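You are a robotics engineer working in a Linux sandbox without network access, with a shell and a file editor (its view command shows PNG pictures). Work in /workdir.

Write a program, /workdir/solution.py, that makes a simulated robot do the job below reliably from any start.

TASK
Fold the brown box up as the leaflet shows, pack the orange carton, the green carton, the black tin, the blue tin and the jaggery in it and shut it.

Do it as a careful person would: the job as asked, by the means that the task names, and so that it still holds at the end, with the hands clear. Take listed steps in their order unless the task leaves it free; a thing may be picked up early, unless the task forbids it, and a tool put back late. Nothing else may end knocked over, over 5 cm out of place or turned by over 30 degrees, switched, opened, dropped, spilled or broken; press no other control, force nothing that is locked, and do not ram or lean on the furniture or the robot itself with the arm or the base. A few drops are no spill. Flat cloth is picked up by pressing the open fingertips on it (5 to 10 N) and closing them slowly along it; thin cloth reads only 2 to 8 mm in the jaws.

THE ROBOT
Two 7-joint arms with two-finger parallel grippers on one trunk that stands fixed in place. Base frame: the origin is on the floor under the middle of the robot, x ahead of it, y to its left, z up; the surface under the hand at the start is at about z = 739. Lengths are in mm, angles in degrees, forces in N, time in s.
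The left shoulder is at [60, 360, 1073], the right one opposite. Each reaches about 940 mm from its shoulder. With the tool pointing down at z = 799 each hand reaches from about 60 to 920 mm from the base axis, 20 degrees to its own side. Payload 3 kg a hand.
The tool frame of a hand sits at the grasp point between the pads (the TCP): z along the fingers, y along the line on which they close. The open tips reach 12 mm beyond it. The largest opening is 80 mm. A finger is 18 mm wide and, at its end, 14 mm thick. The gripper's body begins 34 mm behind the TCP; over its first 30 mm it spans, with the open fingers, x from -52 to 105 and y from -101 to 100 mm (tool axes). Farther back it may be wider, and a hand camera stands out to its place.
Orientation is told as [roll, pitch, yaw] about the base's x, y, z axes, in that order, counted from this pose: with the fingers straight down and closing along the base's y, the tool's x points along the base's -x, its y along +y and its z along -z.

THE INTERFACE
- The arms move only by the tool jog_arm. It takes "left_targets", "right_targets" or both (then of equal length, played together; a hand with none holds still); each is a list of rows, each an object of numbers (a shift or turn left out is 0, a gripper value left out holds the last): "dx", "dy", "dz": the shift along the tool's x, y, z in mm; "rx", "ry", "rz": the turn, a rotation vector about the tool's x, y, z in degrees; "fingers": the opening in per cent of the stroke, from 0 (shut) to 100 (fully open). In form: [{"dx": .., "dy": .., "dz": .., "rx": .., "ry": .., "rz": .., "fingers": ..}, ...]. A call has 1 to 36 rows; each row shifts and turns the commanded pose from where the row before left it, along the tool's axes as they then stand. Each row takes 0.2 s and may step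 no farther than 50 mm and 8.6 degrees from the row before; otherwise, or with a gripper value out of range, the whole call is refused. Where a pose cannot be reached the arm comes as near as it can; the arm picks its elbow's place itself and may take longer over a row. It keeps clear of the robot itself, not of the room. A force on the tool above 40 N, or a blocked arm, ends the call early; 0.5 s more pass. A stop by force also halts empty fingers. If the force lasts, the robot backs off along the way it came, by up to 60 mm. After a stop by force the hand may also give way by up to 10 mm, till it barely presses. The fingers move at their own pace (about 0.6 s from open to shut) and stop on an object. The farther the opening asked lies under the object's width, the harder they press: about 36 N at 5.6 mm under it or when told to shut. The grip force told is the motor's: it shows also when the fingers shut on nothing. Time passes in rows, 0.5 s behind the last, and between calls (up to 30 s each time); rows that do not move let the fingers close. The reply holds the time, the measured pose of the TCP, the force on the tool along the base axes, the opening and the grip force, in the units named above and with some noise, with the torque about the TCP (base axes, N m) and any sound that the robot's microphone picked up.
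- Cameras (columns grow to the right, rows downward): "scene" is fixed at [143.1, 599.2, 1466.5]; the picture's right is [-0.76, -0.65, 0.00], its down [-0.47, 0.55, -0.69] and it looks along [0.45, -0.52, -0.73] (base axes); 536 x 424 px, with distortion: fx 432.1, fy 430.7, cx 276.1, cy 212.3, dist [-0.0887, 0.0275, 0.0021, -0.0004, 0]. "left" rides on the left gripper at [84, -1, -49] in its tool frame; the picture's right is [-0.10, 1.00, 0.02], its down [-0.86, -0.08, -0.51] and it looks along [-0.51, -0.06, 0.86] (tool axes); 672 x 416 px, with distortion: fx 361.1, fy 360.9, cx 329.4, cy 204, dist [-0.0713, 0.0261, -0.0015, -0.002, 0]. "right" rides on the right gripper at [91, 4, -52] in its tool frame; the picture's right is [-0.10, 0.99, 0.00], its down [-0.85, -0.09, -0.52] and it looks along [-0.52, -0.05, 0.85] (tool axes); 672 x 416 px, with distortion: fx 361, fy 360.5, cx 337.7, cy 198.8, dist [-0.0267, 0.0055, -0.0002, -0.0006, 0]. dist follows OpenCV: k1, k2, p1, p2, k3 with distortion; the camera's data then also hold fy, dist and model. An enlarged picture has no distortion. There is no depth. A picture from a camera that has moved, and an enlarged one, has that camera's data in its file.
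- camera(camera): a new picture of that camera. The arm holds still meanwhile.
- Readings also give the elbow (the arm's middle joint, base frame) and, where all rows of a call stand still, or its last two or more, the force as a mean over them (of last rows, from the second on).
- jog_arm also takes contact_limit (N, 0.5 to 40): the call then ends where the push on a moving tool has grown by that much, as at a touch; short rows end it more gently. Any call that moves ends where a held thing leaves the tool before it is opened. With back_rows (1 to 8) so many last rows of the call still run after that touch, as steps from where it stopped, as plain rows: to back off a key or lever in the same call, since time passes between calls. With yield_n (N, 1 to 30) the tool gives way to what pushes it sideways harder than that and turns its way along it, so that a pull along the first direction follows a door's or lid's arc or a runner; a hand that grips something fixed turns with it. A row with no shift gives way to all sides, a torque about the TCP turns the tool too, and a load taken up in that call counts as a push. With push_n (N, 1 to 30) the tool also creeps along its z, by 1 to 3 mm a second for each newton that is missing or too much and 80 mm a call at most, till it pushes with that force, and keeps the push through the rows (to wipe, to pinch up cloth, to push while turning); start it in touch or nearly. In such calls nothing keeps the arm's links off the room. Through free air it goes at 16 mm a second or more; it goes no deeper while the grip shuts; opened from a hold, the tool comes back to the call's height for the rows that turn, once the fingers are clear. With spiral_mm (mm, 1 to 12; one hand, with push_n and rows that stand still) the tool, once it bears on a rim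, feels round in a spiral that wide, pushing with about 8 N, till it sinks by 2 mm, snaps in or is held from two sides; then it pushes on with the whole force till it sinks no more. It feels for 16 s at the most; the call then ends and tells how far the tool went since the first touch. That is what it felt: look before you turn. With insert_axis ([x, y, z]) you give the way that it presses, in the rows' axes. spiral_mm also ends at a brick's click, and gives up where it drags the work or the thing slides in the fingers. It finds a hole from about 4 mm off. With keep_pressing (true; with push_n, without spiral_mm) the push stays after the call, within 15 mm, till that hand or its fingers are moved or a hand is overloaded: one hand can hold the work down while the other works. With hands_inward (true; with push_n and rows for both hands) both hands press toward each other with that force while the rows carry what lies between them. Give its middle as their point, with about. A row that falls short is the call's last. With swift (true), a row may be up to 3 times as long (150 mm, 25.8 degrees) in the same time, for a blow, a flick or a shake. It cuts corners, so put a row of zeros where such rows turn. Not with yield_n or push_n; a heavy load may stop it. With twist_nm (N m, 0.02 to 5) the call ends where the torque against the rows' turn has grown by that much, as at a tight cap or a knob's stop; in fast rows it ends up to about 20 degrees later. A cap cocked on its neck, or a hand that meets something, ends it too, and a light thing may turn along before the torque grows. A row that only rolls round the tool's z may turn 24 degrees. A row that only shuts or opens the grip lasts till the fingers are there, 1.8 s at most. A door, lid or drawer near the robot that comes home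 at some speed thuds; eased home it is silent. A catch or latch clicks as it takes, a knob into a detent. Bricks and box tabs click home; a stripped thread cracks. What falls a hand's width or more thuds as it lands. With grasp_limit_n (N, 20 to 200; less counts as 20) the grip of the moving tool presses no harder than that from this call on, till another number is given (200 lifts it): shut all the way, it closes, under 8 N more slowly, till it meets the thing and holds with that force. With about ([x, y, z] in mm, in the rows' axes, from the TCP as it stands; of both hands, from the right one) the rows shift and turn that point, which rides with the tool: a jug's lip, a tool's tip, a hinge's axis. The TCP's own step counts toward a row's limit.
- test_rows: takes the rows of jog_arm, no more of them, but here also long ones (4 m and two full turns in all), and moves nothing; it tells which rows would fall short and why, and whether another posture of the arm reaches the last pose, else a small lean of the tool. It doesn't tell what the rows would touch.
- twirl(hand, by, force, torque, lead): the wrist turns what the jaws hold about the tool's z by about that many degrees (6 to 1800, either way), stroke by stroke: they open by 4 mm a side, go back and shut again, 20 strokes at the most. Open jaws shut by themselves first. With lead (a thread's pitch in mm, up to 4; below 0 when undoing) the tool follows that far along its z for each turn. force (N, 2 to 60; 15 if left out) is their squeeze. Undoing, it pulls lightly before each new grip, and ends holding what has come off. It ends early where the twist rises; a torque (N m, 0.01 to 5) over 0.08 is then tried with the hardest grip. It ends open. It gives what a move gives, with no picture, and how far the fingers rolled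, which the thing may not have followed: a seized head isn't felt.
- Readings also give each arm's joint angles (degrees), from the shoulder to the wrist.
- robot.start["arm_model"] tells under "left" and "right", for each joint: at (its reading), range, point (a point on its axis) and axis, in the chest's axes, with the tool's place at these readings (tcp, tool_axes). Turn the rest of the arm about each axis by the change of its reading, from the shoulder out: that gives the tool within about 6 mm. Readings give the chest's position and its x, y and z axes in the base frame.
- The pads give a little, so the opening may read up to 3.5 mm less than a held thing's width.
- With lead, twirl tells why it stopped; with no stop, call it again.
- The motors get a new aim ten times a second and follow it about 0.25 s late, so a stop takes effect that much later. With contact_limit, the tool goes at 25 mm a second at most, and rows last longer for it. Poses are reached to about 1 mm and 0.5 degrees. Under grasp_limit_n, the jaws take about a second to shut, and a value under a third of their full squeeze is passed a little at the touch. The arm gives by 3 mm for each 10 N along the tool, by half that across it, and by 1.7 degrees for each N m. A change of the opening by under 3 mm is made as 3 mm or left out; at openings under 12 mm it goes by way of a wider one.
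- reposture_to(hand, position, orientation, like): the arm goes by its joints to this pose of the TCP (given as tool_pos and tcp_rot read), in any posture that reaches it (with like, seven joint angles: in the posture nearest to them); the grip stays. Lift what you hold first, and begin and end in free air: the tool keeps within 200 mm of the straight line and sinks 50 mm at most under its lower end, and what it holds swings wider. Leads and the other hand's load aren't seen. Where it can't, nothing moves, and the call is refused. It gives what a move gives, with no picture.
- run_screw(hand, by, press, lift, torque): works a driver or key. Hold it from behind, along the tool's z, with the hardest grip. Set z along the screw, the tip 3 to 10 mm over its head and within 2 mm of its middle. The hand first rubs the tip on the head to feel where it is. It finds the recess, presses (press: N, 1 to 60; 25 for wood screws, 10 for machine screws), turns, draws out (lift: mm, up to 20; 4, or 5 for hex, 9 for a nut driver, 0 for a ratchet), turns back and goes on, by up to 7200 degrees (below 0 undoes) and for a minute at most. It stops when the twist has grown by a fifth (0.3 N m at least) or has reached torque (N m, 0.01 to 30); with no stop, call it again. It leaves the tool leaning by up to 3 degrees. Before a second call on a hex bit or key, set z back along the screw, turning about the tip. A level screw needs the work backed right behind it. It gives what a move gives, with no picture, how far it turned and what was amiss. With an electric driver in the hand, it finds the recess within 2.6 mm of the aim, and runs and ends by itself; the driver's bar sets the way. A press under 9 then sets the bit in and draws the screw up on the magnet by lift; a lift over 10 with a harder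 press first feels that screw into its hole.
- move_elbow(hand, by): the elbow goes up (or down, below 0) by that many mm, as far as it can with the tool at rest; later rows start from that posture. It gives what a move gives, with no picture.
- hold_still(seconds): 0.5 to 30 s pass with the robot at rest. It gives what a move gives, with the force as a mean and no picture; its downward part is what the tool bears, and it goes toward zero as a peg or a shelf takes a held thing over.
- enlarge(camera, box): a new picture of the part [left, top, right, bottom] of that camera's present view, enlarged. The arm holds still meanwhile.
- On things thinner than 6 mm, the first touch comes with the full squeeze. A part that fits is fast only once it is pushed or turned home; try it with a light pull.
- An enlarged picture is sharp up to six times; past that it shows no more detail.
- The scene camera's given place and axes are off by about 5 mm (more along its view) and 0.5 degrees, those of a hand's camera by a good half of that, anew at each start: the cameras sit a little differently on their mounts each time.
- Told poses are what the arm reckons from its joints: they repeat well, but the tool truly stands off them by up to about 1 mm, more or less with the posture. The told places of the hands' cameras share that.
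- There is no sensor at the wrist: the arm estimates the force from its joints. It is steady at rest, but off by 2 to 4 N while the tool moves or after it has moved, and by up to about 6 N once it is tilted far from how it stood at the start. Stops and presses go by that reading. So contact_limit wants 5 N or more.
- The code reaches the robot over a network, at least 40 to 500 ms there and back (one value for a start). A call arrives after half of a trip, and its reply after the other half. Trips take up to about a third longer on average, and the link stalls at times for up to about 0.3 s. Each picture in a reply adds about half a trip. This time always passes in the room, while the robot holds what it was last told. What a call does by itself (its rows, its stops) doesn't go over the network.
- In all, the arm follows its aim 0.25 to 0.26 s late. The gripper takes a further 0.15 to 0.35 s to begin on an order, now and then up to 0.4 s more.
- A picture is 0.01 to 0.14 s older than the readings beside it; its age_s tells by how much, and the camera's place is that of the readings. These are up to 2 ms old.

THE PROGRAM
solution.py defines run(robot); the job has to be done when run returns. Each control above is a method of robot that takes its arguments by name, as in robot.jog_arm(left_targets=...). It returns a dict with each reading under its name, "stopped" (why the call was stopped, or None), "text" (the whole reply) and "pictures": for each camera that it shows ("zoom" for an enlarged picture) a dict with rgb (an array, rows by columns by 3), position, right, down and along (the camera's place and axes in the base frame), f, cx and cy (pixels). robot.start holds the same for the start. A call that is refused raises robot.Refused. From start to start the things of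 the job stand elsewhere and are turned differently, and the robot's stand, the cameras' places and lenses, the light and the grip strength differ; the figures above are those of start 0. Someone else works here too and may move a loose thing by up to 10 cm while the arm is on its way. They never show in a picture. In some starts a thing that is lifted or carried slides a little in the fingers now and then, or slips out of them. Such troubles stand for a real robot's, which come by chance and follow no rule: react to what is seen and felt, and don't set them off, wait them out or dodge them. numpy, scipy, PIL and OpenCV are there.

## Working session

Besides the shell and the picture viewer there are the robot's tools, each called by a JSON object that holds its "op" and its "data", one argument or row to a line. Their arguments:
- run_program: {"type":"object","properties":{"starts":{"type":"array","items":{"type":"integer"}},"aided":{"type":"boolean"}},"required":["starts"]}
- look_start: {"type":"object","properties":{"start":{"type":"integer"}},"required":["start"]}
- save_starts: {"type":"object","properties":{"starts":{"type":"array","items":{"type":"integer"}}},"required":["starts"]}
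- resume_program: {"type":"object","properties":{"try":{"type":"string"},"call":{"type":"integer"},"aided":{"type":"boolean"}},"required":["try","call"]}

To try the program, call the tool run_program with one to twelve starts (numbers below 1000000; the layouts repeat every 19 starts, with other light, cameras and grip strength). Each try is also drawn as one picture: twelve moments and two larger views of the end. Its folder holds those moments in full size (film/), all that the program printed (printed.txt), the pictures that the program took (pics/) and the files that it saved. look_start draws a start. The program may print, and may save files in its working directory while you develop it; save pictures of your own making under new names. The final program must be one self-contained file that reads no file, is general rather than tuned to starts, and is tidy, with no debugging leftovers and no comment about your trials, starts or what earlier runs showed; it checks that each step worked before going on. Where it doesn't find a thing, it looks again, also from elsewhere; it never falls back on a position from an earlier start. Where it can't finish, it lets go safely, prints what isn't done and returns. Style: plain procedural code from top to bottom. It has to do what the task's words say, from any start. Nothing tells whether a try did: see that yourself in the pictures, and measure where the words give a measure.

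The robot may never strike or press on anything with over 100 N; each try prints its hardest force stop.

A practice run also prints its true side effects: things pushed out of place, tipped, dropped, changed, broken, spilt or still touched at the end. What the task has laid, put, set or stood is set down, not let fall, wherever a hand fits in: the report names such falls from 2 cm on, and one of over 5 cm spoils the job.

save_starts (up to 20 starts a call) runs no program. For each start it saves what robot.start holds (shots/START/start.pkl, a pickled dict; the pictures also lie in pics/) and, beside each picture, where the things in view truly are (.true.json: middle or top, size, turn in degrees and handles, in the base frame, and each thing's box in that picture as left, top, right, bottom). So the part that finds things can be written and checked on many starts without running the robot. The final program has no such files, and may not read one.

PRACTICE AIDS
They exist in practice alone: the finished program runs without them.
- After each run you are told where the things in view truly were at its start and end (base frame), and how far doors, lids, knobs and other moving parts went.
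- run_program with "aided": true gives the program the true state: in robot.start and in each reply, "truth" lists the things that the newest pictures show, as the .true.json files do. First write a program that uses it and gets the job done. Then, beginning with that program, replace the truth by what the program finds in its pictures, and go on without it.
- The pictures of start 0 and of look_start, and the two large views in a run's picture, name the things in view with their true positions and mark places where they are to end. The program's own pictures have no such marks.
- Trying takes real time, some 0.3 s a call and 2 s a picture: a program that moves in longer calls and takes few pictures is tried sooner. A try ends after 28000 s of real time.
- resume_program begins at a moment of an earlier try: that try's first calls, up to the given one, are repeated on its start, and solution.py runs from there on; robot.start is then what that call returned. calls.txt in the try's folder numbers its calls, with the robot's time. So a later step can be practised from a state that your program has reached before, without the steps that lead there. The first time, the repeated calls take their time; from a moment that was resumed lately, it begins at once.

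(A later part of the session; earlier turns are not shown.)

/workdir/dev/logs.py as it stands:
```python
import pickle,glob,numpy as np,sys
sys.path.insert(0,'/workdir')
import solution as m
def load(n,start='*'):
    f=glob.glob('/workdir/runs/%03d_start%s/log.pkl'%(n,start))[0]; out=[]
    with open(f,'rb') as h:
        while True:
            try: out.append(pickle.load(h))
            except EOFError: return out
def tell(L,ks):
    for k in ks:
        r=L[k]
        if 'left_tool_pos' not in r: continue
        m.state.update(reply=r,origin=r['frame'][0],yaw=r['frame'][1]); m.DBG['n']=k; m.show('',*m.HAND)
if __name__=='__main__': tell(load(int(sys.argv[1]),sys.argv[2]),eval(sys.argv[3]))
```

{"op": "run_program", "data": {
  "starts": [81,63,65,68,69,71,72,73,75],
  "aided": true
}}

```text
start 81: the program ran to its end; ended at 1273 s after 553 calls; force stops 3, the hardest at 53 N; side effects: none; picture: runs/086_start81/film.png
truly, at the start (base frame, mm): brown box middle [405.0, 227.0, 744.0], turned -55.0 degrees; orange carton middle [591.0, -13.0, 761.0], turned -137.0 degrees; brown box inside top [406.0, 228.0, 745.0], turned -55.0 degrees; green carton middle [488.0, 5.0, 761.0], turned -163.0 degrees; black tin middle [492.0, -72.0, 761.0], turned 141.0 degrees; blue tin middle [605.0, -114.0, 761.0], turned -65.0 degrees; jaggery middle [570.0, -170.0, 761.0], turned 2.0 degrees; brown box back wall middle [490.0, 287.0, 744.0], turned to -0.0 degrees (shut 90.0, open 0.0); brown box right back ear middle [557.0, 192.0, 744.0], turned to 0.0 degrees (shut 90.0, open 0.0); brown box right side middle [472.0, 132.0, 744.0], turned to 0.0 degrees (shut 90.0, open 0.0); remedy board middle [552.0, -88.0, 747.0], turned 2.0 degrees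; brown box lid middle [570.0, 345.0, 744.0], turned to 0.0 degrees (shut 90.0, open 0.0); brown box left back ear middle [422.0, 382.0, 744.0], turned to 0.0 degrees (shut 90.0, open 0.0); brown box right lid wing middle [634.0, 260.0, 744.0], turned to 0.0 degrees (shut 90.0, open 0.0); brown box left side middle [337.0, 322.0, 744.0], turned to 0.0 degrees (shut 90.0, open 0.0); brown box front wall middle [320.0, 166.0, 744.0], turned to -0.0 degrees (shut 90.0, open 0.0)
truly, at the end (base frame, mm): brown box middle [422.0, 223.0, 744.0], turned -77.0 degrees; orange carton middle [463.0, 174.0, 756.0], turned -167.0 degrees; brown box inside top [423.0, 223.0, 745.0], turned -77.0 degrees; green carton middle [439.0, 280.0, 756.0], turned -167.0 degrees; black tin middle [396.0, 160.0, 755.0], turned 142.0 degrees; blue tin middle [372.0, 267.0, 755.0], turned -64.0 degrees; jaggery middle [421.0, 223.0, 755.0], turned -84.0 degrees; brown box right lid wing middle [619.0, 182.0, 820.0], turned to 98.0 degrees (shut 90.0, open 0.0); brown box left lid wing middle [581.0, 346.0, 820.0], turned to 97.7 degrees (shut 90.0, open 0.0); brown box right side middle [443.0, 133.0, 769.0], turned to 88.8 degrees (shut 90.0, open 0.0); brown box left side middle [401.0, 311.0, 769.0], turned to 90.5 degrees (shut 90.0, open 0.0); brown box right back ear middle [509.0, 177.0, 769.0], turned to 93.0 degrees (shut 90.0, open 0.0); brown box left back ear middle [480.0, 301.0, 769.0], turned to 92.9 degrees (shut 90.0, open 0.0); brown box wall top middle [348.0, 205.0, 794.0], turned to 82.5 degrees (shut 90.0, open 0.0); brown box lid middle [606.0, 265.0, 802.0], turned to -1.1 degrees (shut 90.0, open 0.0); brown box lid flap middle [674.0, 281.0, 856.0], turned to 50.2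 degrees (shut 90.0, open 0.0)
truly, parts that move: brown box back wall turns from 90 (shut) to 0 (open) degrees: -0 at the start, -2.3 to 69.1 on the way, 28.5 at the end; brown box right back ear turns from 90 (shut) to 0 (open) degrees: 0 at the start, -55.1 to 157.9 on the way, 93 at the end; brown box right side turns from 90 (shut) to 0 (open) degrees: 0 at the start, 0 to 153.6 on the way, 88.8 at the end; brown box lid turns from 90 (shut) to 0 (open) degrees: 0 at the start, -1.1 to 10.3 on the way, -1.1 at the end; brown box left back ear turns from 90 (shut) to 0 (open) degrees: 0 at the start, -65.7 to 158.2 on the way, 92.9 at the end; brown box right lid wing turns from 90 (shut) to 0 (open) degrees: 0 at the start, 0 to 164.3 on the way, 98 at the end; brown box left side turns from 90 (shut) to 0 (open) degrees: 0 at the start, 0 to 156.9 on the way, 90.5 at the end; brown box front wall turns from 90 (shut) to 0 (open) degrees: -0 at the start, -0 to 90.6 on the way, 89.5 at the end
  299 amiss {'right lid wing': 41}
  484 STOP in row 8 (left hand): the force on the tool passed its limit at 53 
  retry tuck_lid stopped in row 8 (left hand): the force on the tool passed its limit at 53 N (the readings
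485 trouble: l(-150.9,245.1,52.6)F(-4,-1,4)g0.0 r(-30.0,-93.3,38.5)F(0,1,-2)g69.4 box(1,-1,2)y-0t0 LBE=93 RFE=90 BW=28 LS=90 RS=89 LW=98 LID=-1 FW=90 RBE=93 FL=50 RW=98 WT=82 IW=97 LFE=90
  505 amiss {'back wall': 28, 'lid': -1}
  511 STOP in row 8 (left hand): the force on the tool passed its limit at 49 
  retry tuck_lid stopped in row 8 (left hand): the force on the tool passed its limit at 49 N (the readings
512 trouble: l(-152.3,244.7,53.4)F(-4,-1,3)g8.0 r(-29.7,-92.9,39.4)F(-1,0,-1)g69.4 box(-0,1,2)y-0t0
  532 amiss {'back wall': 28, 'lid': -1}
  538 STOP in row 8 (left hand): the force on the tool passed its limit at 40 
  retry tuck_lid stopped in row 8 (left hand): the force on the tool passed its limit at 40 N (the readings
539 trouble: l(-154.2,238.3,54.5)F(-2,1,0)g0.0 r(-30.4,-93.0,39.1)F(1,0,-1)g69.4 box(-0,0,2)y-0t0
The box is folded, packed and shut.

start 63: the program ran to its end; ended at 1194 s after 560 calls; force stops 0; side effects: none; picture: runs/086_start63/film.png
truly, at the start (base frame, mm): brown box middle [588.0, 180.0, 733.0], turned -26.0 degrees; orange carton middle [783.0, -147.0, 751.0], turned -25.0 degrees; brown box inside top [589.0, 181.0, 735.0], turned -26.0 degrees; green carton middle [682.0, -98.0, 751.0], turned 89.0 degrees; black tin middle [744.0, -213.0, 750.0], turned -128.0 degrees; blue tin middle [638.0, -166.0, 750.0], turned -64.0 degrees; jaggery middle [634.0, -265.0, 750.0], turned -178.0 degrees; brown box back wall middle [634.0, 273.0, 733.0], turned to -0.0 degrees (shut 90.0, open 0.0); brown box left side middle [483.0, 231.0, 733.0], turned to 0.0 degrees (shut 90.0, open 0.0); brown box left back ear middle [529.0, 324.0, 733.0], turned to 0.0 degrees (shut 90.0, open 0.0); brown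 box right side middle [693.0, 128.0, 733.0], turned to 0.0 degrees (shut 90.0, open 0.0); brown box right back ear middle [738.0, 222.0, 733.0], turned to 0.0 degrees (shut 90.0, open 0.0); brown box front wall middle [542.0, 86.0, 733.0], turned to -0.0 degrees (shut 90.0, open 0.0); brown box lid middle [678.0, 362.0, 733.0], turned to 0.0 degrees (shut 90.0, open 0.0); brown box wall top middle [530.0, 61.0, 733.0], turned to -0.0 degrees (shut 90.0, open 0.0); brown box left front ear middle [437.0, 137.0, 733.0], turned to -0.0 degrees (shut 90.0, open 0.0)
truly, at the end (base frame, mm): brown box middle [477.0, 141.0, 733.0], turned -75.0 degrees; orange carton middle [491.0, 203.0, 745.0], turned 15.0 degrees; brown box inside top [479.0, 141.0, 735.0], turned -75.0 degrees; brown box right lid wing middle [503.0, 60.0, 763.0], turned to 98.1 degrees (shut 90.0, open 0.0); brown box left lid wing middle [459.0, 224.0, 763.0], turned to 94.1 degrees (shut 90.0, open 0.0); brown box right side middle [501.0, 53.0, 758.0], turned to 90.5 degrees (shut 90.0, open 0.0); brown box left side middle [454.0, 228.0, 758.0], turned to 91.5 degrees (shut 90.0, open 0.0); brown box lid middle [484.0, 143.0, 782.0], turned to 93.2 degrees (shut 90.0, open 0.0); brown box left back ear middle [534.0, 221.0, 757.0], turned to 89.5 degrees (shut 90.0, open 0.0); brown box back wall middle [555.0, 162.0, 758.0], turned to 87.5 degrees (shut 90.0, open 0.0); brown box wall top middle [404.0, 121.0, 784.0], turned to 82.6 degrees (shut 90.0, open 0.0); brown box lid flap middle [412.0, 123.0, 761.0], turned to 86.6 degrees (shut 90.0, open 0.0); brown box inner wall middle [408.0, 122.0, 759.0], turned to 96.6 degrees (shut 90.0, open 0.0); brown box front wall middle [401.0, 120.0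, 758.0], turned to 89.5 degrees (shut 90.0, open 0.0); remedy board middle [698.0, -191.0, 736.0], turned -28.0 degrees
truly, parts that move: brown box back wall turns from 90 (shut) to 0 (open) degrees: -0 at the start, -3.5 to 90.6 on the way, 87.5 at the end; brown box left side turns from 90 (shut) to 0 (open) degrees: 0 at the start, 0 to 156.1 on the way, 91.5 at the end; brown box left back ear turns from 90 (shut) to 0 (open) degrees: 0 at the start, -63.3 to 158.5 on the way, 89.5 at the end; brown box right side turns from 90 (shut) to 0 (open) degrees: 0 at the start, 0 to 153.6 on the way, 90.5 at the end; brown box right back ear turns from 90 (shut) to 0 (open) degrees: 0 at the start, -55 to 158 on the way, 89.5 at the end; brown box front wall turns from 90 (shut) to 0 (open) degrees: -0 at the start, -0 to 90.6 on the way, 89.5 at the end; brown box lid turns from 90 (shut) to 0 (open) degrees: 0 at the start, -1.5 to 93.2 on the way, 93.2 at the end; brown box wall top turns from 90 (shut) to 0 (open) degrees: -0 at the start, -0 to 98.3 on the way, 82.6 at the end
  retry fold_lid the left wing is not between the fingers
251 trouble: l(-121.9,165.5,124.7)F(3,3,-1)g0.0 r(91.9,-46.0,28.5)F(1,2,1)g2.9 box(-0,-1,2)y0t0 IW=97 LBE=93 WT=82 LS=91 LFE=90 FW=90 BW=-1 RFE=90 LID=-1 RS=90 RW=1 RBE=94
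  271 amiss {'back wall': 0, 'left lid wing': 0, 'right lid wing': 1, 'lid flap': 1}
  retry fold_lid the left wing is not between the fingers
283 trouble: l(-121.8,165.5,124.3)F(2,1,-2)g0.0 r(92.1,-46.1,28.6)F(0,2,1)g2.9 box(-0,0,2)y-0t0 LS=92 LW=1 BW=-4 LID=-2
  303 amiss {'back wall': 0, 'left lid wing': 0, 'right lid wing': 1, 'lid flap': 1}
The box is folded, packed and shut.

start 65: the program ran to its end; ended at 987 s after 490 calls; force stops 0; side effects: none; picture: runs/086_start65/film.png
truly, at the start (base frame, mm): brown box middle [629.0, 204.0, 747.0], turned -61.0 degrees; orange carton middle [533.0, -94.0, 764.0], turned -177.0 degrees; brown box inside top [630.0, 205.0, 749.0], turned -61.0 degrees; green carton middle [544.0, -178.0, 764.0], turned -9.0 degrees; black tin middle [625.0, -191.0, 764.0], turned -55.0 degrees; blue tin middle [614.0, -111.0, 764.0], turned -180.0 degrees; jaggery middle [681.0, -146.0, 764.0], turned 78.0 degrees; brown box left side middle [572.0, 306.0, 747.0], turned to 0.0 degrees (shut 90.0, open 0.0); brown box front wall middle [538.0, 153.0, 747.0], turned to -0.0 degrees (shut 90.0, open 0.0); brown box left front ear middle [480.0, 255.0, 747.0], turned to -0.0 degrees (shut 90.0, open 0.0); brown box wall top middle [513.0, 140.0, 747.0], turned to -0.0 degrees (shut 90.0, open 0.0); brown box back wall middle [720.0, 255.0, 747.0], turned to -0.0 degrees (shut 90.0, open 0.0); brown box left back ear middle [663.0, 356.0, 747.0], turned to 0.0 degrees (shut 90.0, open 0.0); brown box inner wall middle [488.0, 126.0, 747.0], turned to -0.0 degrees (shut 90.0, open 0.0); remedy board middle [608.0, -132.0, 750.0], turned 95.0 degrees; brown box right side middle [685.0, 102.0, 747.0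], turned to 0.0 degrees (shut 90.0, open 0.0)
truly, at the end (base frame, mm): brown box right lid wing middle [522.0, 62.0, 777.0], turned to 94.8 degrees (shut 90.0, open 0.0); brown box left lid wing middle [480.0, 227.0, 777.0], turned to 96.6 degrees (shut 90.0, open 0.0); brown box right side middle [520.0, 55.0, 772.0], turned to 90.3 degrees (shut 90.0, open 0.0); brown box left side middle [475.0, 232.0, 772.0], turned to 90.7 degrees (shut 90.0, open 0.0); brown box lid middle [504.0, 146.0, 796.0], turned to 93.5 degrees (shut 90.0, open 0.0); brown box back wall middle [575.0, 164.0, 772.0], turned to 87.6 degrees (shut 90.0, open 0.0); brown box wall top middle [424.0, 125.0, 798.0], turned to 83.3 degrees (shut 90.0, open 0.0); brown box lid flap middle [432.0, 127.0, 774.0], turned to 86.2 degrees (shut 90.0, open 0.0); brown box inner wall middle [427.0, 126.0, 773.0], turned to 95.8 degrees (shut 90.0, open 0.0); brown box front wall middle [420.0, 124.0, 772.0], turned to 89.5 degrees (shut 90.0, open 0.0); remedy board middle [608.0, -132.0, 750.0], turned 95.0 degrees
truly, parts that move: brown box left side turns from 90 (shut) to 0 (open) degrees: 0 at the start, 0 to 156.7 on the way, 90.7 at the end; brown box front wall turns from 90 (shut) to 0 (open) degrees: -0 at the start, -0.3 to 90.6 on the way, 89.5 at the end; brown box left front ear turns from 90 (shut) to 0 (open) degrees: -0 at the start, -63.9 to 155.6 on the way, 89.6 at the end; brown box wall top turns from 90 (shut) to 0 (open) degrees: -0 at the start, -0.4 to 98.2 on the way, 83.3 at the end; brown box back wall turns from 90 (shut) to 0 (open) degrees: -0 at the start, -2.4 to 90.6 on the way, 87.6 at the end; brown box left back ear turns from 90 (shut) to 0 (open) degrees: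 0 at the start, -65.1 to 158.5 on the way, 89.5 at the end; brown box inner wall turns from 90 (shut) to 0 (open) degrees: -0 at the start, -0 to 108.5 on the way, 95.8 at the end; brown box right side turns from 90 (shut) to 0 (open) degrees: 0 at the start, 0 to 152.4 on the way, 90.3 at the end
The box is folded, packed and shut.

start 68: the program ran to its end; ended at 930 s after 497 calls; force stops 0; side effects: none; picture: runs/086_start68/film.png
truly, at the start (base frame, mm): brown box middle [446.0, 121.0, 742.0], turned -82.0 degrees; orange carton middle [510.0, -310.0, 758.0], turned 173.0 degrees; brown box inside top [447.0, 122.0, 743.0], turned -82.0 degrees; green carton middle [564.0, -244.0, 758.0], turned -41.0 degrees; black tin middle [508.0, -160.0, 758.0], turned -57.0 degrees; blue tin middle [465.0, -233.0, 758.0], turned 94.0 degrees; jaggery middle [438.0, -156.0, 759.0], turned 126.0 degrees; remedy board middle [500.0, -202.0, 744.0], turned -146.0 degrees; brown box lid middle [647.0, 151.0, 742.0], turned to 0.0 degrees (shut 90.0, open 0.0); brown box lid flap middle [740.0, 164.0, 742.0], turned to 0.0 degrees (shut 90.0, open 0.0); brown box right lid wing middle [665.0, 46.0, 742.0], turned to 0.0 degrees (shut 90.0, open 0.0); brown box back wall middle [549.0, 136.0, 742.0], turned to -0.0 degrees (shut 90.0, open 0.0); brown box left lid wing middle [635.0, 256.0, 742.0], turned to 0.0 degrees (shut 90.0, open 0.0); yellow towel middle [419.0, -558.0, 761.0], its own corners [[448.0, -666.0, 741.0], [494.0, -608.0, 755.0], [358.0, -436.0, 741.0], [452.0, -631.0, 783.0]], 18% lying open; remedy leaflet middle [929.0, 229.0, 873.0], turned -90.0 degrees; brown box right back ear middle [565.0, 21.0, 742.0], turned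 to 0.0 degrees (shut 90.0, open 0.0)
truly, at the end (base frame, mm): brown box right lid wing middle [494.0, 55.0, 773.0], turned to 94.6 degrees (shut 90.0, open 0.0); brown box left lid wing middle [456.0, 221.0, 773.0], turned to 94.4 degrees (shut 90.0, open 0.0); brown box right side middle [492.0, 48.0, 767.0], turned to 90.8 degrees (shut 90.0, open 0.0); brown box left side middle [451.0, 226.0, 767.0], turned to 91.1 degrees (shut 90.0, open 0.0); brown box lid middle [478.0, 139.0, 792.0], turned to 92.5 degrees (shut 90.0, open 0.0); brown box back wall middle [550.0, 155.0, 767.0], turned to 87.5 degrees (shut 90.0, open 0.0); brown box wall top middle [397.0, 120.0, 792.0], turned to 83.6 degrees (shut 90.0, open 0.0); brown box lid flap middle [405.0, 122.0, 771.0], turned to 87.2 degrees (shut 90.0, open 0.0); brown box inner wall middle [401.0, 121.0, 768.0], turned to 95.5 degrees (shut 90.0, open 0.0); brown box front wall middle [394.0, 120.0, 767.0], turned to 89.5 degrees (shut 90.0, open 0.0); remedy board middle [500.0, -202.0, 744.0], turned -146.0 degrees
truly, parts that move: brown box lid turns from 90 (shut) to 0 (open) degrees: 0 at the start, -1.1 to 92.5 on the way, 92.5 at the end; brown box lid flap turns from 90 (shut) to 0 (open) degrees: 0 at the start, 0 to 114.6 on the way, 87.2 at the end; brown box right lid wing turns from 90 (shut) to 0 (open) degrees: 0 at the start, 0 to 166.2 on the way, 94.6 at the end; brown box back wall turns from 90 (shut) to 0 (open) degrees: -0 at the start, -2.3 to 90.6 on the way, 87.5 at the end; brown box left lid wing turns from 90 (shut) to 0 (open) degrees: 0 at the start, -0.1 to 163.9 on the way, 94.4 at the end; brown box right back ear turns from 90 (shut) to 0 (open) degrees: 0 at the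 start, -47.6 to 160.3 on the way, 89.5 at the end; brown box right side turns from 90 (shut) to 0 (open) degrees: 0 at the start, 0 to 151.5 on the way, 90.8 at the end; brown box left side turns from 90 (shut) to 0 (open) degrees: 0 at the start, 0 to 155.1 on the way, 91.1 at the end
The box is folded, packed and shut.

start 69: the program ran to its end; ended at 1025 s after 527 calls; force stops 1, the hardest at 40 N; side effects: none; picture: runs/086_start69/film.png
truly, at the start (base frame, mm): brown box middle [377.0, 214.0, 741.0], turned -84.0 degrees; orange carton middle [575.0, -14.0, 757.0], turned 39.0 degrees; brown box inside top [379.0, 215.0, 742.0], turned -84.0 degrees; green carton middle [553.0, -85.0, 757.0], turned -19.0 degrees; black tin middle [678.0, -39.0, 757.0], turned -42.0 degrees; blue tin middle [657.0, -131.0, 757.0], turned 137.0 degrees; jaggery middle [750.0, -61.0, 758.0], turned -63.0 degrees; brown box left back ear middle [469.0, 341.0, 741.0], turned to 0.0 degrees (shut 90.0, open 0.0); brown box back wall middle [481.0, 225.0, 741.0], turned to -0.0 degrees (shut 90.0, open 0.0); brown box left lid wing middle [572.0, 341.0, 741.0], turned to 0.0 degrees (shut 90.0, open 0.0); brown box lid middle [580.0, 235.0, 741.0], turned to 0.0 degrees (shut 90.0, open 0.0); brown box left side middle [366.0, 330.0, 741.0], turned to 0.0 degrees (shut 90.0, open 0.0); remedy board middle [652.0, -69.0, 743.0], turned 84.0 degrees; brown box right back ear middle [492.0, 109.0, 741.0], turned to 0.0 degrees (shut 90.0, open 0.0); brown box lid flap middle [674.0, 245.0, 741.0], turned to 0.0 degrees (shut 90.0, open 0.0); brown box right lid wing middle [594.0, 130.0, 741.0], turned to 0.0 degrees (shut 90.0, open 0.0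)
truly, at the end (base frame, mm): brown box middle [448.0, 190.0, 741.0], turned -75.0 degrees; orange carton middle [465.0, 251.0, 752.0], turned 14.0 degrees; brown box inside top [450.0, 190.0, 742.0], turned -75.0 degrees; green carton middle [493.0, 148.0, 752.0], turned 15.0 degrees; black tin middle [397.0, 235.0, 752.0], turned -37.0 degrees; blue tin middle [425.0, 126.0, 752.0], turned 144.0 degrees; brown box left lid wing middle [430.0, 273.0, 772.0], turned to 96.1 degrees (shut 90.0, open 0.0); brown box right lid wing middle [473.0, 109.0, 772.0], turned to 97.8 degrees (shut 90.0, open 0.0); brown box left side middle [425.0, 278.0, 766.0], turned to 90.6 degrees (shut 90.0, open 0.0); brown box right side middle [471.0, 102.0, 766.0], turned to 90.7 degrees (shut 90.0, open 0.0); brown box left back ear middle [505.0, 270.0, 765.0], turned to 89.5 degrees (shut 90.0, open 0.0); brown box lid middle [455.0, 192.0, 791.0], turned to 92.5 degrees (shut 90.0, open 0.0); brown box back wall middle [525.0, 210.0, 766.0], turned to 87.5 degrees (shut 90.0, open 0.0); brown box left front ear middle [359.0, 231.0, 766.0], turned to 89.6 degrees (shut 90.0, open 0.0); brown box right front ear middle [390.0, 111.0, 765.0], turned to 89.6 degrees (shut 90.0, open 0.0); brown box wall top middle [374.0, 171.0, 791.0], turned to 81.1 degrees (shut 90.0, open 0.0)
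truly, parts that move: brown box left back ear turns from 90 (shut) to 0 (open) degrees: 0 at the start, -47.9 to 159.5 on the way, 89.5 at the end; brown box back wall turns from 90 (shut) to 0 (open) degrees: -0 at the start, -2.3 to 90.6 on the way, 87.5 at the end; brown box left lid wing turns from 90 (shut) to 0 (open) degrees: 0 at the start, -0.5 to 161.8 on the way, 96.1 at the end; brown box lid turns from 90 (shut) to 0 (open) degrees: 0 at the start, -0.1 to 92.5 on the way, 92.5 at the end; brown box left side turns from 90 (shut) to 0 (open) degrees: 0 at the start, -0.1 to 151.6 on the way, 90.6 at the end; brown box right back ear turns from 90 (shut) to 0 (open) degrees: 0 at the start, -50.5 to 159 on the way, 89.5 at the end; brown box lid flap turns from 90 (shut) to 0 (open) degrees: 0 at the start, 0 to 114.8 on the way, 87.2 at the end; brown box right lid wing turns from 90 (shut) to 0 (open) degrees: 0 at the start, 0 to 165.3 on the way, 97.8 at the end
  60 amiss {'right side': 7}
  194 STOP in row 5 (left hand): the force on the tool passed its limit at 40 
  retry fold_front stopped in row 5 (left hand): the force on the tool passed its limit at 40 N (the readings
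195 trouble: l(-40.1,89.9,17.5)F(2,-0,-1)g75.0 r(139.5,50.6,280.0)F(-0,-0,2)g79.8 box(-0,-0,2)y-0t0 LBE=-24 LS=81 RS=90 RBE=-26 RFE=90 LFE=90 RW=1 FW=18 WT=1
  211 amiss {'front wall': 18, 'wall top': -1}
The box is folded, packed and shut.

start 71: the program ran to its end; ended at 1062 s after 499 calls; force stops 1, the hardest at 40 N; side effects: none; picture: runs/086_start71/film.png
truly, at the start (base frame, mm): brown box middle [425.0, 259.0, 732.0], turned -63.0 degrees; orange carton middle [761.0, -77.0, 750.0], turned 134.0 degrees; brown box inside top [427.0, 260.0, 734.0], turned -63.0 degrees; green carton middle [694.0, -167.0, 750.0], turned -170.0 degrees; black tin middle [655.0, -53.0, 750.0], turned -152.0 degrees; blue tin middle [621.0, -155.0, 750.0], turned 123.0 degrees; jaggery middle [575.0, -45.0, 750.0], turned -89.0 degrees; brown box back wall middle [518.0, 307.0, 732.0], turned to -0.0 degrees (shut 90.0, open 0.0); brown box right side middle [479.0, 156.0, 732.0], turned to -0.0 degrees (shut 90.0, open 0.0); brown box left side middle [371.0, 363.0, 732.0], turned to 0.0 degrees (shut 90.0, open 0.0); brown box right back ear middle [571.0, 204.0, 732.0], turned to 0.0 degrees (shut 90.0, open 0.0); brown box left back ear middle [464.0, 410.0, 732.0], turned to 0.0 degrees (shut 90.0, open 0.0); brown box front wall middle [333.0, 211.0, 732.0], turned to -0.0 degrees (shut 90.0, open 0.0); brown box lid middle [606.0, 353.0, 732.0], turned to 0.0 degrees (shut 90.0, open 0.0); brown box wall top middle [307.0, 198.0, 732.0], turned to -0.0 degrees (shut 90.0, open 0.0); brown box right front ear middle [386.0, 107.0, 732.0], turned to -0.0 degrees (shut 90.0, open 0.0)
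truly, at the end (base frame, mm): brown box middle [447.0, 183.0, 732.0], turned -73.0 degrees; brown box right lid wing middle [476.0, 103.0, 763.0], turned to 96.7 degrees (shut 90.0, open 0.0); brown box left lid wing middle [425.0, 266.0, 763.0], turned to 92.4 degrees (shut 90.0, open 0.0); brown box right side middle [474.0, 96.0, 758.0], turned to 90.6 degrees (shut 90.0, open 0.0); brown box left side middle [420.0, 270.0, 758.0], turned to 90.5 degrees (shut 90.0, open 0.0); brown box right back ear middle [538.0, 145.0, 757.0], turned to 89.5 degrees (shut 90.0, open 0.0); brown box lid middle [453.0, 185.0, 782.0], turned to 92.9 degrees (shut 90.0, open 0.0); brown box back wall middle [523.0, 206.0, 758.0], turned to 87.5 degrees (shut 90.0, open 0.0); brown box wall top middle [374.0, 160.0, 783.0], turned to 83.7 degrees (shut 90.0, open 0.0); brown box left front ear middle [356.0, 219.0, 757.0], turned to 89.6 degrees (shut 90.0, open 0.0); brown box lid flap middle [382.0, 163.0, 761.0], turned to 86.8 degrees (shut 90.0, open 0.0); brown box inner wall middle [378.0, 161.0, 759.0], turned to 95.4 degrees (shut 90.0, open 0.0); brown box front wall middle [371.0, 159.0, 758.0], turned to 89.5 degrees (shut 90.0, open 0.0); remedy board middle [655.0, -102.0, 735.0], turned -119.0 degrees
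truly, parts that move: brown box back wall turns from 90 (shut) to 0 (open) degrees: -0 at the start, -2.3 to 90.6 on the way, 87.5 at the end; brown box right side turns from 90 (shut) to 0 (open) degrees: -0 at the start, -0 to 154.3 on the way, 90.6 at the end; brown box left side turns from 90 (shut) to 0 (open) degrees: 0 at the start, 0 to 154 on the way, 90.5 at the end; brown box right back ear turns from 90 (shut) to 0 (open) degrees: 0 at the start, -57.3 to 158 on the way, 89.5 at the end; brown box left back ear turns from 90 (shut) to 0 (open) degrees: 0 at the start, -56.4 to 158.5 on the way, 89.5 at the end; brown box front wall turns from 90 (shut) to 0 (open) degrees: -0 at the start, -0 to 90.6 on the way, 89.5 at the end; brown box lid turns from 90 (shut) to 0 (open) degrees: 0 at the start, -0.1 to 92.9 on the way, 92.9 at the end; brown box wall top turns from 90 (shut) to 0 (open) degrees: -0 at the start, -0 to 98.4 on the way, 83.7 at the end
  19 STOP in row 10 (left hand): the force on the tool passed its limit at 40
  retry drag_blank stopped in row 10 (left hand): the force on the tool passed its limit at 40 N (the reading
20 trouble: l(41.9,-79.2,17.3)F(3,0,2)g71.8 r(464.5,-211.1,299.7)F(1,-1,-0)g0.0 box(45,-5,2)y-6t0
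The box is folded, packed and shut.

start 72: the program ran to its end; ended at 960 s after 494 calls; force stops 0; side effects: none; picture: runs/086_start72/film.png
truly, at the start (base frame, mm): brown box middle [457.0, 62.0, 732.0], turned -106.0 degrees; orange carton middle [462.0, -252.0, 749.0], turned -150.0 degrees; brown box inside top [459.0, 61.0, 734.0], turned -106.0 degrees; green carton middle [418.0, -323.0, 749.0], turned 167.0 degrees; black tin middle [561.0, -275.0, 748.0], turned -92.0 degrees; blue tin middle [493.0, -362.0, 748.0], turned 62.0 degrees; jaggery middle [605.0, -362.0, 748.0], turned 13.0 degrees; brown box back wall middle [558.0, 33.0, 732.0], turned to -0.0 degrees (shut 90.0, open 0.0); brown box lid middle [653.0, 5.0, 732.0], turned to 0.0 degrees (shut 90.0, open 0.0); brown box right back ear middle [525.0, -79.0, 732.0], turned to 0.0 degrees (shut 90.0, open 0.0); brown box right lid wing middle [626.0, -97.0, 732.0], turned to 0.0 degrees (shut 90.0, open 0.0); brown box left back ear middle [589.0, 145.0, 732.0], turned to 0.0 degrees (shut 90.0, open 0.0); brown box right side middle [425.0, -50.0, 732.0], turned to 0.0 degrees (shut 90.0, open 0.0); brown box left lid wing middle [685.0, 107.0, 732.0], turned to 0.0 degrees (shut 90.0, open 0.0); brown box lid flap middle [743.0, -21.0, 732.0], turned to 0.0 degrees (shut 90.0, open 0.0); brown box left side middle [490.0, 174.0, 732.0], turned to 0.0 degrees (shut 90.0, open 0.0)
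truly, at the end (base frame, mm): brown box middle [467.0, 146.0, 732.0], turned -80.0 degrees; brown box left lid wing middle [456.0, 230.0, 763.0], turned to 97.5 degrees (shut 90.0, open 0.0); brown box right lid wing middle [485.0, 63.0, 763.0], turned to 96.8 degrees (shut 90.0, open 0.0); brown box left side middle [451.0, 236.0, 758.0], turned to 90.8 degrees (shut 90.0, open 0.0); brown box right side middle [482.0, 56.0, 758.0], turned to 90.3 degrees (shut 90.0, open 0.0); brown box lid middle [473.0, 147.0, 782.0], turned to 92.9 degrees (shut 90.0, open 0.0); brown box back wall middle [545.0, 160.0, 758.0], turned to 87.5 degrees (shut 90.0, open 0.0); brown box wall top middle [392.0, 133.0, 783.0], turned to 83.2 degrees (shut 90.0, open 0.0); brown box lid flap middle [400.0, 134.0, 761.0], turned to 86.8 degrees (shut 90.0, open 0.0); brown box inner wall middle [395.0, 133.0, 759.0], turned to 95.9 degrees (shut 90.0, open 0.0); brown box front wall middle [388.0, 132.0, 758.0], turned to 89.5 degrees (shut 90.0, open 0.0); remedy leaflet middle [921.0, 95.0, 864.0], turned -97.0 degrees; remedy board middle [528.0, -330.0, 735.0], turned 59.0 degrees
truly, parts that move: brown box back wall turns from 90 (shut) to 0 (open) degrees: -0 at the start, -2.3 to 90.6 on the way, 87.5 at the end; brown box lid turns from 90 (shut) to 0 (open) degrees: 0 at the start, -0.3 to 92.9 on the way, 92.9 at the end; brown box right back ear turns from 90 (shut) to 0 (open) degrees: 0 at the start, -57.3 to 158.6 on the way, 89.5 at the end; brown box right lid wing turns from 90 (shut) to 0 (open) degrees: 0 at the start, 0 to 164.5 on the way, 96.8 at the end; brown box left back ear turns from 90 (shut) to 0 (open) degrees: 0 at the start, -60.6 to 158.4 on the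 way, 89.5 at the end; brown box right side turns from 90 (shut) to 0 (open) degrees: 0 at the start, 0 to 154.3 on the way, 90.3 at the end; brown box left lid wing turns from 90 (shut) to 0 (open) degrees: 0 at the start, -0.8 to 165.4 on the way, 97.5 at the end; brown box lid flap turns from 90 (shut) to 0 (open) degrees: 0 at the start, 0 to 113.6 on the way, 86.8 at the end
The box is folded, packed and shut.

start 73: the program ran to its end; ended at 1078 s after 496 calls; force stops 0; side effects: none; picture: runs/086_start73/film.png
truly, at the start (base frame, mm): brown box middle [518.0, 111.0, 740.0], turned -86.0 degrees; orange carton middle [744.0, -231.0, 756.0], turned 180.0 degrees; brown box inside top [520.0, 111.0, 742.0], turned -86.0 degrees; green carton middle [721.0, -153.0, 756.0], turned 133.0 degrees; black tin middle [598.0, -153.0, 756.0], turned 74.0 degrees; blue tin middle [646.0, -273.0, 756.0], turned 70.0 degrees; jaggery middle [525.0, -240.0, 757.0], turned -138.0 degrees; brown box left side middle [510.0, 227.0, 740.0], turned to 0.0 degrees (shut 90.0, open 0.0); brown box front wall middle [414.0, 103.0, 740.0], turned to -0.0 degrees (shut 90.0, open 0.0); brown box back wall middle [622.0, 118.0, 740.0], turned to -0.0 degrees (shut 90.0, open 0.0); brown box left front ear middle [405.0, 220.0, 740.0], turned to -0.0 degrees (shut 90.0, open 0.0); brown box left back ear middle [613.0, 235.0, 740.0], turned to 0.0 degrees (shut 90.0, open 0.0); brown box wall top middle [386.0, 101.0, 740.0], turned to -0.0 degrees (shut 90.0, open 0.0); brown box right side middle [527.0, -5.0, 740.0], turned to 0.0 degrees (shut 90.0, open 0.0); brown box inner wall middle [358.0, 99.0, 740.0], turned to -0.0 degrees (shut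 90.0, open 0.0); brown box right front ear middle [422.0, -13.0, 740.0], turned to -0.0 degrees (shut 90.0, open 0.0)
truly, at the end (base frame, mm): brown box right lid wing middle [490.0, 58.0, 771.0], turned to 96.0 degrees (shut 90.0, open 0.0); brown box left lid wing middle [456.0, 225.0, 771.0], turned to 94.1 degrees (shut 90.0, open 0.0); brown box right side middle [487.0, 51.0, 765.0], turned to 90.4 degrees (shut 90.0, open 0.0); brown box left side middle [451.0, 230.0, 765.0], turned to 91.1 degrees (shut 90.0, open 0.0); brown box lid middle [476.0, 142.0, 790.0], turned to 92.5 degrees (shut 90.0, open 0.0); brown box back wall middle [548.0, 156.0, 765.0], turned to 87.5 degrees (shut 90.0, open 0.0); brown box wall top middle [395.0, 125.0, 791.0], turned to 82.1 degrees (shut 90.0, open 0.0); brown box lid flap middle [403.0, 127.0, 769.0], turned to 87.2 degrees (shut 90.0, open 0.0); brown box inner wall middle [398.0, 126.0, 766.0], turned to 97.0 degrees (shut 90.0, open 0.0); brown box front wall middle [391.0, 125.0, 765.0], turned to 89.5 degrees (shut 90.0, open 0.0); remedy board middle [633.0, -220.0, 742.0], turned -78.0 degrees
truly, parts that move: brown box left side turns from 90 (shut) to 0 (open) degrees: 0 at the start, 0 to 155.1 on the way, 91.1 at the end; brown box front wall turns from 90 (shut) to 0 (open) degrees: -0 at the start, -0 to 90.6 on the way, 89.5 at the end; brown box back wall turns from 90 (shut) to 0 (open) degrees: -0 at the start, -2.3 to 90.6 on the way, 87.5 at the end; brown box left front ear turns from 90 (shut) to 0 (open) degrees: -0 at the start, -59.9 to 157 on the way, 89.6 at the end; brown box left back ear turns from 90 (shut) to 0 (open) degrees: 0 at the start, -59.9 to 159.5 on the way, 89.5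 at the end; brown box wall top turns from 90 (shut) to 0 (open) degrees: -0 at the start, -0 to 98.2 on the way, 82.1 at the end; brown box right side turns from 90 (shut) to 0 (open) degrees: 0 at the start, 0 to 154.5 on the way, 90.4 at the end; brown box inner wall turns from 90 (shut) to 0 (open) degrees: -0 at the start, -0 to 109.7 on the way, 97 at the end
The box is folded, packed and shut.

start 75: the program ran to its end; ended at 1048 s after 499 calls; force stops 0; side effects: none; picture: runs/086_start75/film.png
truly, at the start (base frame, mm): brown box middle [447.0, 257.0, 744.0], turned -40.0 degrees; orange carton middle [666.0, -11.0, 760.0], turned -151.0 degrees; brown box inside top [448.0, 259.0, 745.0], turned -40.0 degrees; green carton middle [560.0, -35.0, 760.0], turned -148.0 degrees; black tin middle [569.0, -93.0, 761.0], turned -22.0 degrees; blue tin middle [659.0, -104.0, 761.0], turned -22.0 degrees; jaggery middle [595.0, -201.0, 760.0], turned -46.0 degrees; brown box right back ear middle [602.0, 262.0, 744.0], turned to 0.0 degrees (shut 90.0, open 0.0); brown box right lid wing middle [660.0, 348.0, 744.0], turned to 0.0 degrees (shut 90.0, open 0.0); brown box back wall middle [513.0, 337.0, 744.0], turned to -0.0 degrees (shut 90.0, open 0.0); brown box lid middle [577.0, 413.0, 744.0], turned to 0.0 degrees (shut 90.0, open 0.0); brown box right side middle [536.0, 183.0, 744.0], turned to 0.0 degrees (shut 90.0, open 0.0); remedy leaflet middle [900.0, 253.0, 875.0], turned -69.0 degrees; remedy board middle [623.0, -110.0, 746.0], turned 0.0 degrees; brown box lid flap middle [638.0, 486.0, 744.0], turned to 0.0 degrees (shut 90.0, open 0.0); yellow towel middle [493.0, -478.0, 763.0], its own corners [[536.0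, -581.0, 743.0], [575.0, -517.0, 757.0], [416.0, -365.0, 743.0], [536.0, -546.0, 785.0]], 18% lying open
truly, at the end (base frame, mm): brown box right lid wing middle [473.0, 91.0, 774.0], turned to 97.7 degrees (shut 90.0, open 0.0); brown box left lid wing middle [421.0, 254.0, 774.0], turned to 92.3 degrees (shut 90.0, open 0.0); brown box right side middle [471.0, 83.0, 769.0], turned to 90.6 degrees (shut 90.0, open 0.0); brown box left side middle [416.0, 257.0, 769.0], turned to 90.8 degrees (shut 90.0, open 0.0); brown box lid middle [451.0, 172.0, 793.0], turned to 92.6 degrees (shut 90.0, open 0.0); brown box back wall middle [520.0, 195.0, 769.0], turned to 87.5 degrees (shut 90.0, open 0.0); brown box wall top middle [371.0, 147.0, 794.0], turned to 84.1 degrees (shut 90.0, open 0.0); brown box lid flap middle [379.0, 150.0, 773.0], turned to 87.0 degrees (shut 90.0, open 0.0); brown box inner wall middle [375.0, 148.0, 770.0], turned to 95.0 degrees (shut 90.0, open 0.0); brown box front wall middle [368.0, 146.0, 769.0], turned to 89.5 degrees (shut 90.0, open 0.0); remedy board middle [623.0, -110.0, 746.0], turned 0.0 degrees
truly, parts that move: brown box right back ear turns from 90 (shut) to 0 (open) degrees: 0 at the start, -51.7 to 158.6 on the way, 89.5 at the end; brown box right lid wing turns from 90 (shut) to 0 (open) degrees: 0 at the start, 0 to 164.9 on the way, 97.7 at the end; brown box back wall turns from 90 (shut) to 0 (open) degrees: -0 at the start, -2.3 to 90.6 on the way, 87.5 at the end; brown box lid turns from 90 (shut) to 0 (open) degrees: 0 at the start, -0.4 to 92.6 on the way, 92.6 at the end; brown box right side turns from 90 (shut) to 0 (open) degrees: 0 at the start, 0 to 152.6 on the way, 90.6 at the end; brown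 box lid flap turns from 90 (shut) to 0 (open) degrees: 0 at the start, 0 to 113.3 on the way, 87 at the end; brown box left side turns from 90 (shut) to 0 (open) degrees: 0 at the start, 0 to 155.4 on the way, 90.8 at the end; brown box left back ear turns from 90 (shut) to 0 (open) degrees: 0 at the start, -61 to 158.5 on the way, 89.5 at the end
The box is folded, packed and shut.
```

```bash
cd /workdir && grep " box " runs/086_start81/notes.txt | sed 's/.*\]//' | tail -n 17 | cut -c1-150; cd dev; python - <<'E'
from logs import *
for n,st,k in ((86,69,193),(86,71,18),(79,62,177),(79,9,195)):
    L=load(n,st); print(st,[ (r.get('left_joint angles'),r.get('left_ft_force')) for r in L[k-1:k+1]], L[k]['clock']-L[k-1]['clock'])
print('63'); L=load(86,63); m.DBG['shown']={}; tell(L,list(range(242,250))+list(range(306,314)))
print('81'); L=load(86,81); tell(L,range(236,258))
E
```

```text
165 t400 box 454,218,-75 m0.88 err 0,0,-0,-0 FW=20
194 t479 box 453,219,-76 m0.91 err -0,-0,-0,0 FW=91 WT=79/82 IW=83/97
214 t530 box 453,219,-76 m0.91 err -0,-0,-0,0 RBE=94
235 t583 box 453,218,-76 m0.90 err -0,0,-0,-0 LBE=94
290 t755 box 420,222,-77 m0.90 err 0,-0,-0,0 BW=28 LW=98 RW=41 FL=51
293 t762 box 420,222,-77 m0.89 err 0,-0,-0,0 RW=41
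296 t766 box 420,222,-77 m0.88 err -0,-0,-0,0 RW=41
299 t771 box 420,222,-77 m0.88 err -0,-0,-0,0 RW=41
327 t857 box 422,222,-77 m0.89 err -0,1,-0,0 RW=98
478 t1100 box 422,223,-77 m0.89 err 1,1,-0,0 BW=29 LID=-1
499 t1149 box 422,223,-77 m0.89 err 1,1,-0,0 BW=29 FL=49 LID=-1
502 t1153 box 422,223,-77 m0.87 err 1,1,-0,0 LBE=99/93 BW=28 FL=50 LID=-1
505 t1159 box 421,223,-77 m0.87 err 0,1,-0,0 BW=28 FL=50 LID=-1
526 t1211 box 422,223,-77 m0.89 err -0,-0,-0,0 BW=29 FL=49 LID=-1
529 t1215 box 422,223,-77 m0.87 err -0,-0,-0,0 LBE=99/93 BW=28 FL=50 LID=-1
532 t1220 box 422,223,-77 m0.87 err -0,-0,-0,0 BW=28 FL=50 LID=-1
553 t1271 box 422,223,-77 m0.83 err -0,-0,-0,0 BW=100/28 FL=65/50 LID=79/-1
69 [([-40.9, 38.5, 39.0, 139.5, -39.8, 8.3, -43.7], [2.3, -0.9, 0.0]), ([-39.2, 39.4, 37.0, 138.9, -40.5, 7.3, -43.2], [0.3, -1.5, -0.7])] 1.5
71 [([26.2, 21.7, -6.7, 149.1, 40.8, 38.5, 8.1], [-0.9, -1.6, 18.5]), ([29.0, 23.8, -4.8, 144.2, 36.6, 40.1, 9.1], [1.7, -2.3, 1.5])] 2.8000000000000043
62 [([-44.6, 39.8, 39.8, 139.8, -41.7, 9.7, -47.7], [-1.6, 1.6, 17.8]), ([-44.8, 39.7, 40.0, 140.0, -41.7, 9.6, -47.8], [1.7, 1.5, 0.3])] 2.099999999999966
9 [([-38.9, 36.6, 37.5, 142.4, -38.9, 5.5, -42.7], [-3.6, 0.9, 17.0]), ([-39.2, 36.5, 37.9, 142.5, -39.0, 5.8, -43.1], [-1.0, 1.1, -1.0])] 2.900000000000034
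63
242 : l(-139.9,51.3,279.9)F(-1,-1,-0)g79.6 r(90.7,-68.0,42.7)F(1,2,0)g2.9
243 : l(-240.1,44.8,219.7)F(0,-0,1)g59.5 r(91.3,-68.0,42.5)F(1,1,-0)g2.9
244 : l(-212.3,170.9,177.2)F(3,2,-2)g59.5 r(91.6,-68.0,42.5)F(0,2,-2)g2.9
245 : l(-104.3,163.2,188.5)F(1,2,-2)g29.6 r(91.5,-67.9,42.6)F(-0,1,-2)g2.9
246 : l(-104.1,52.6,148.6)F(2,3,-1)g29.6 r(91.4,-45.8,28.8)F(1,1,2)g2.9
247 : l(-104.2,52.6,148.3)F(2,2,-1)g29.6 r(91.4,-45.8,28.7)F(1,1,1)g2.9
248 : l(-121.5,165.6,124.7)F(2,2,-1)g5.1 r(91.9,-46.0,28.6)F(1,1,1)g2.9
249 : l(-121.9,165.5,124.7)F(3,3,-1)g0.0 r(91.9,-46.0,28.5)F(1,2,1)g2.9
306 : l(-220.5,99.7,309.5)F(0,0,-0)g80.1 r(91.6,-68.0,43.1)F(2,3,-3)g2.9
307 : l(-240.0,44.3,219.8)F(-1,1,0)g60.0 r(91.8,-67.9,43.0)F(1,3,-2)g2.9
308 : l(-211.7,170.4,177.6)F(2,1,-2)g60.0 r(91.9,-68.0,43.0)F(3,2,-1)g2.9
309 : l(-104.4,163.2,188.5)F(2,1,-3)g30.1 r(91.5,-68.1,42.8)F(2,2,-0)g2.9
310 : l(-104.2,52.3,147.8)F(2,3,-2)g30.3 r(91.6,-46.1,29.1)F(0,-1,5)g2.9
311 : l(-104.2,52.7,147.7)F(1,3,-1)g30.3 r(91.4,-45.9,29.1)F(-1,0,4)g2.9
312 : l(-122.0,165.4,124.8)F(1,1,-0)g6.1 r(91.7,-45.7,29.0)F(-0,1,4)g2.9
313 : l(-122.0,165.4,124.7)F(1,2,-0)g2.9 r(91.6,-45.7,29.0)F(-0,2,4)g2.9
81
236 : l(-140.6,49.3,279.6)F(-2,-0,0)g79.4 r(91.5,-45.9,27.6)F(1,-2,0)g39.7
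237 : l(-140.5,49.4,279.5)F(-1,-0,-0)g79.4 r(91.6,-45.8,27.8)F(2,-2,1)g2.9
238 : l(-140.5,49.5,279.5)F(-1,0,0)g79.4 r(91.2,-67.7,43.3)F(1,1,-3)g2.9
239 : l(-240.3,44.4,220.2)F(0,-2,0)g59.5 r(91.3,-67.5,43.1)F(1,1,-2)g2.9
240 : l(-212.5,171.2,177.5)F(-3,-1,-0)g59.5 r(91.2,-67.4,43.0)F(1,0,-2)g2.9
241 : l(-104.2,163.3,188.2)F(-3,0,0)g29.4 r(90.9,-67.5,43.1)F(1,-0,-1)g2.9
242 : l(-103.6,53.0,147.6)F(-3,2,1)g29.8 r(91.2,-46.3,28.3)F(1,-0,-2)g2.9
243 : l(-103.8,53.1,148.0)F(-3,2,0)g29.4 r(91.1,-46.3,28.4)F(0,0,-2)g2.9
244 : l(-116.7,163.5,122.7)F(6,-5,-2)g7.0 r(88.0,-44.3,31.8)F(-9,8,4)g2.9
245 : l(-117.4,163.8,123.0)F(5,-5,-2)g7.0 r(88.2,-44.6,31.5)F(-8,8,4)g2.9
246 : l(-121.9,165.8,124.5)F(-2,1,-1)g2.9 r(85.9,-42.5,33.4)F(0,1,-2)g39.7
247 : l(-121.7,165.9,124.4)F(-3,1,-1)g2.9 r(91.6,-46.0,112.5)F(-1,-0,-2)g39.7
248 : l(-121.7,165.9,124.4)F(-3,1,-1)g2.9 r(239.6,45.4,220.2)F(0,0,-1)g59.8
249 : l(-121.8,165.9,124.4)F(-3,0,-1)g2.9 r(232.3,106.7,162.8)F(0,4,0)g59.8
250 : l(-122.0,165.8,124.3)F(-3,-0,-1)g2.9 r(122.0,165.6,125.1)F(-1,4,0)g59.8
251 : l(-122.0,165.8,124.4)F(-3,-0,-1)g2.9 r(122.1,165.6,124.7)F(-0,4,0)g1.9
252 : l(-100.9,139.6,142.8)F(-4,1,-2)g2.9 r(100.6,139.3,142.7)F(2,1,-4)g2.2
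253 : l(-100.4,139.6,142.8)F(-3,1,-2)g2.9 r(100.4,139.1,142.9)F(2,1,-4)g1.9
254 : l(-116.8,152.0,134.0)F(-2,-0,-2)g2.9 r(117.5,151.7,134.3)F(4,1,-0)g1.9
255 : l(-117.2,152.0,133.7)F(-2,0,-2)g2.9 r(117.4,151.7,134.2)F(3,1,0)g30.1
256 : l(-117.0,152.1,133.8)F(-2,-0,-2)g2.9 r(158.8,174.8,114.8)F(0,4,-0)g49.9
257 : l(-126.3,152.0,133.8)F(-18,-0,0)g2.9 r(67.0,162.1,123.8)F(16,4,0)g16.0
```

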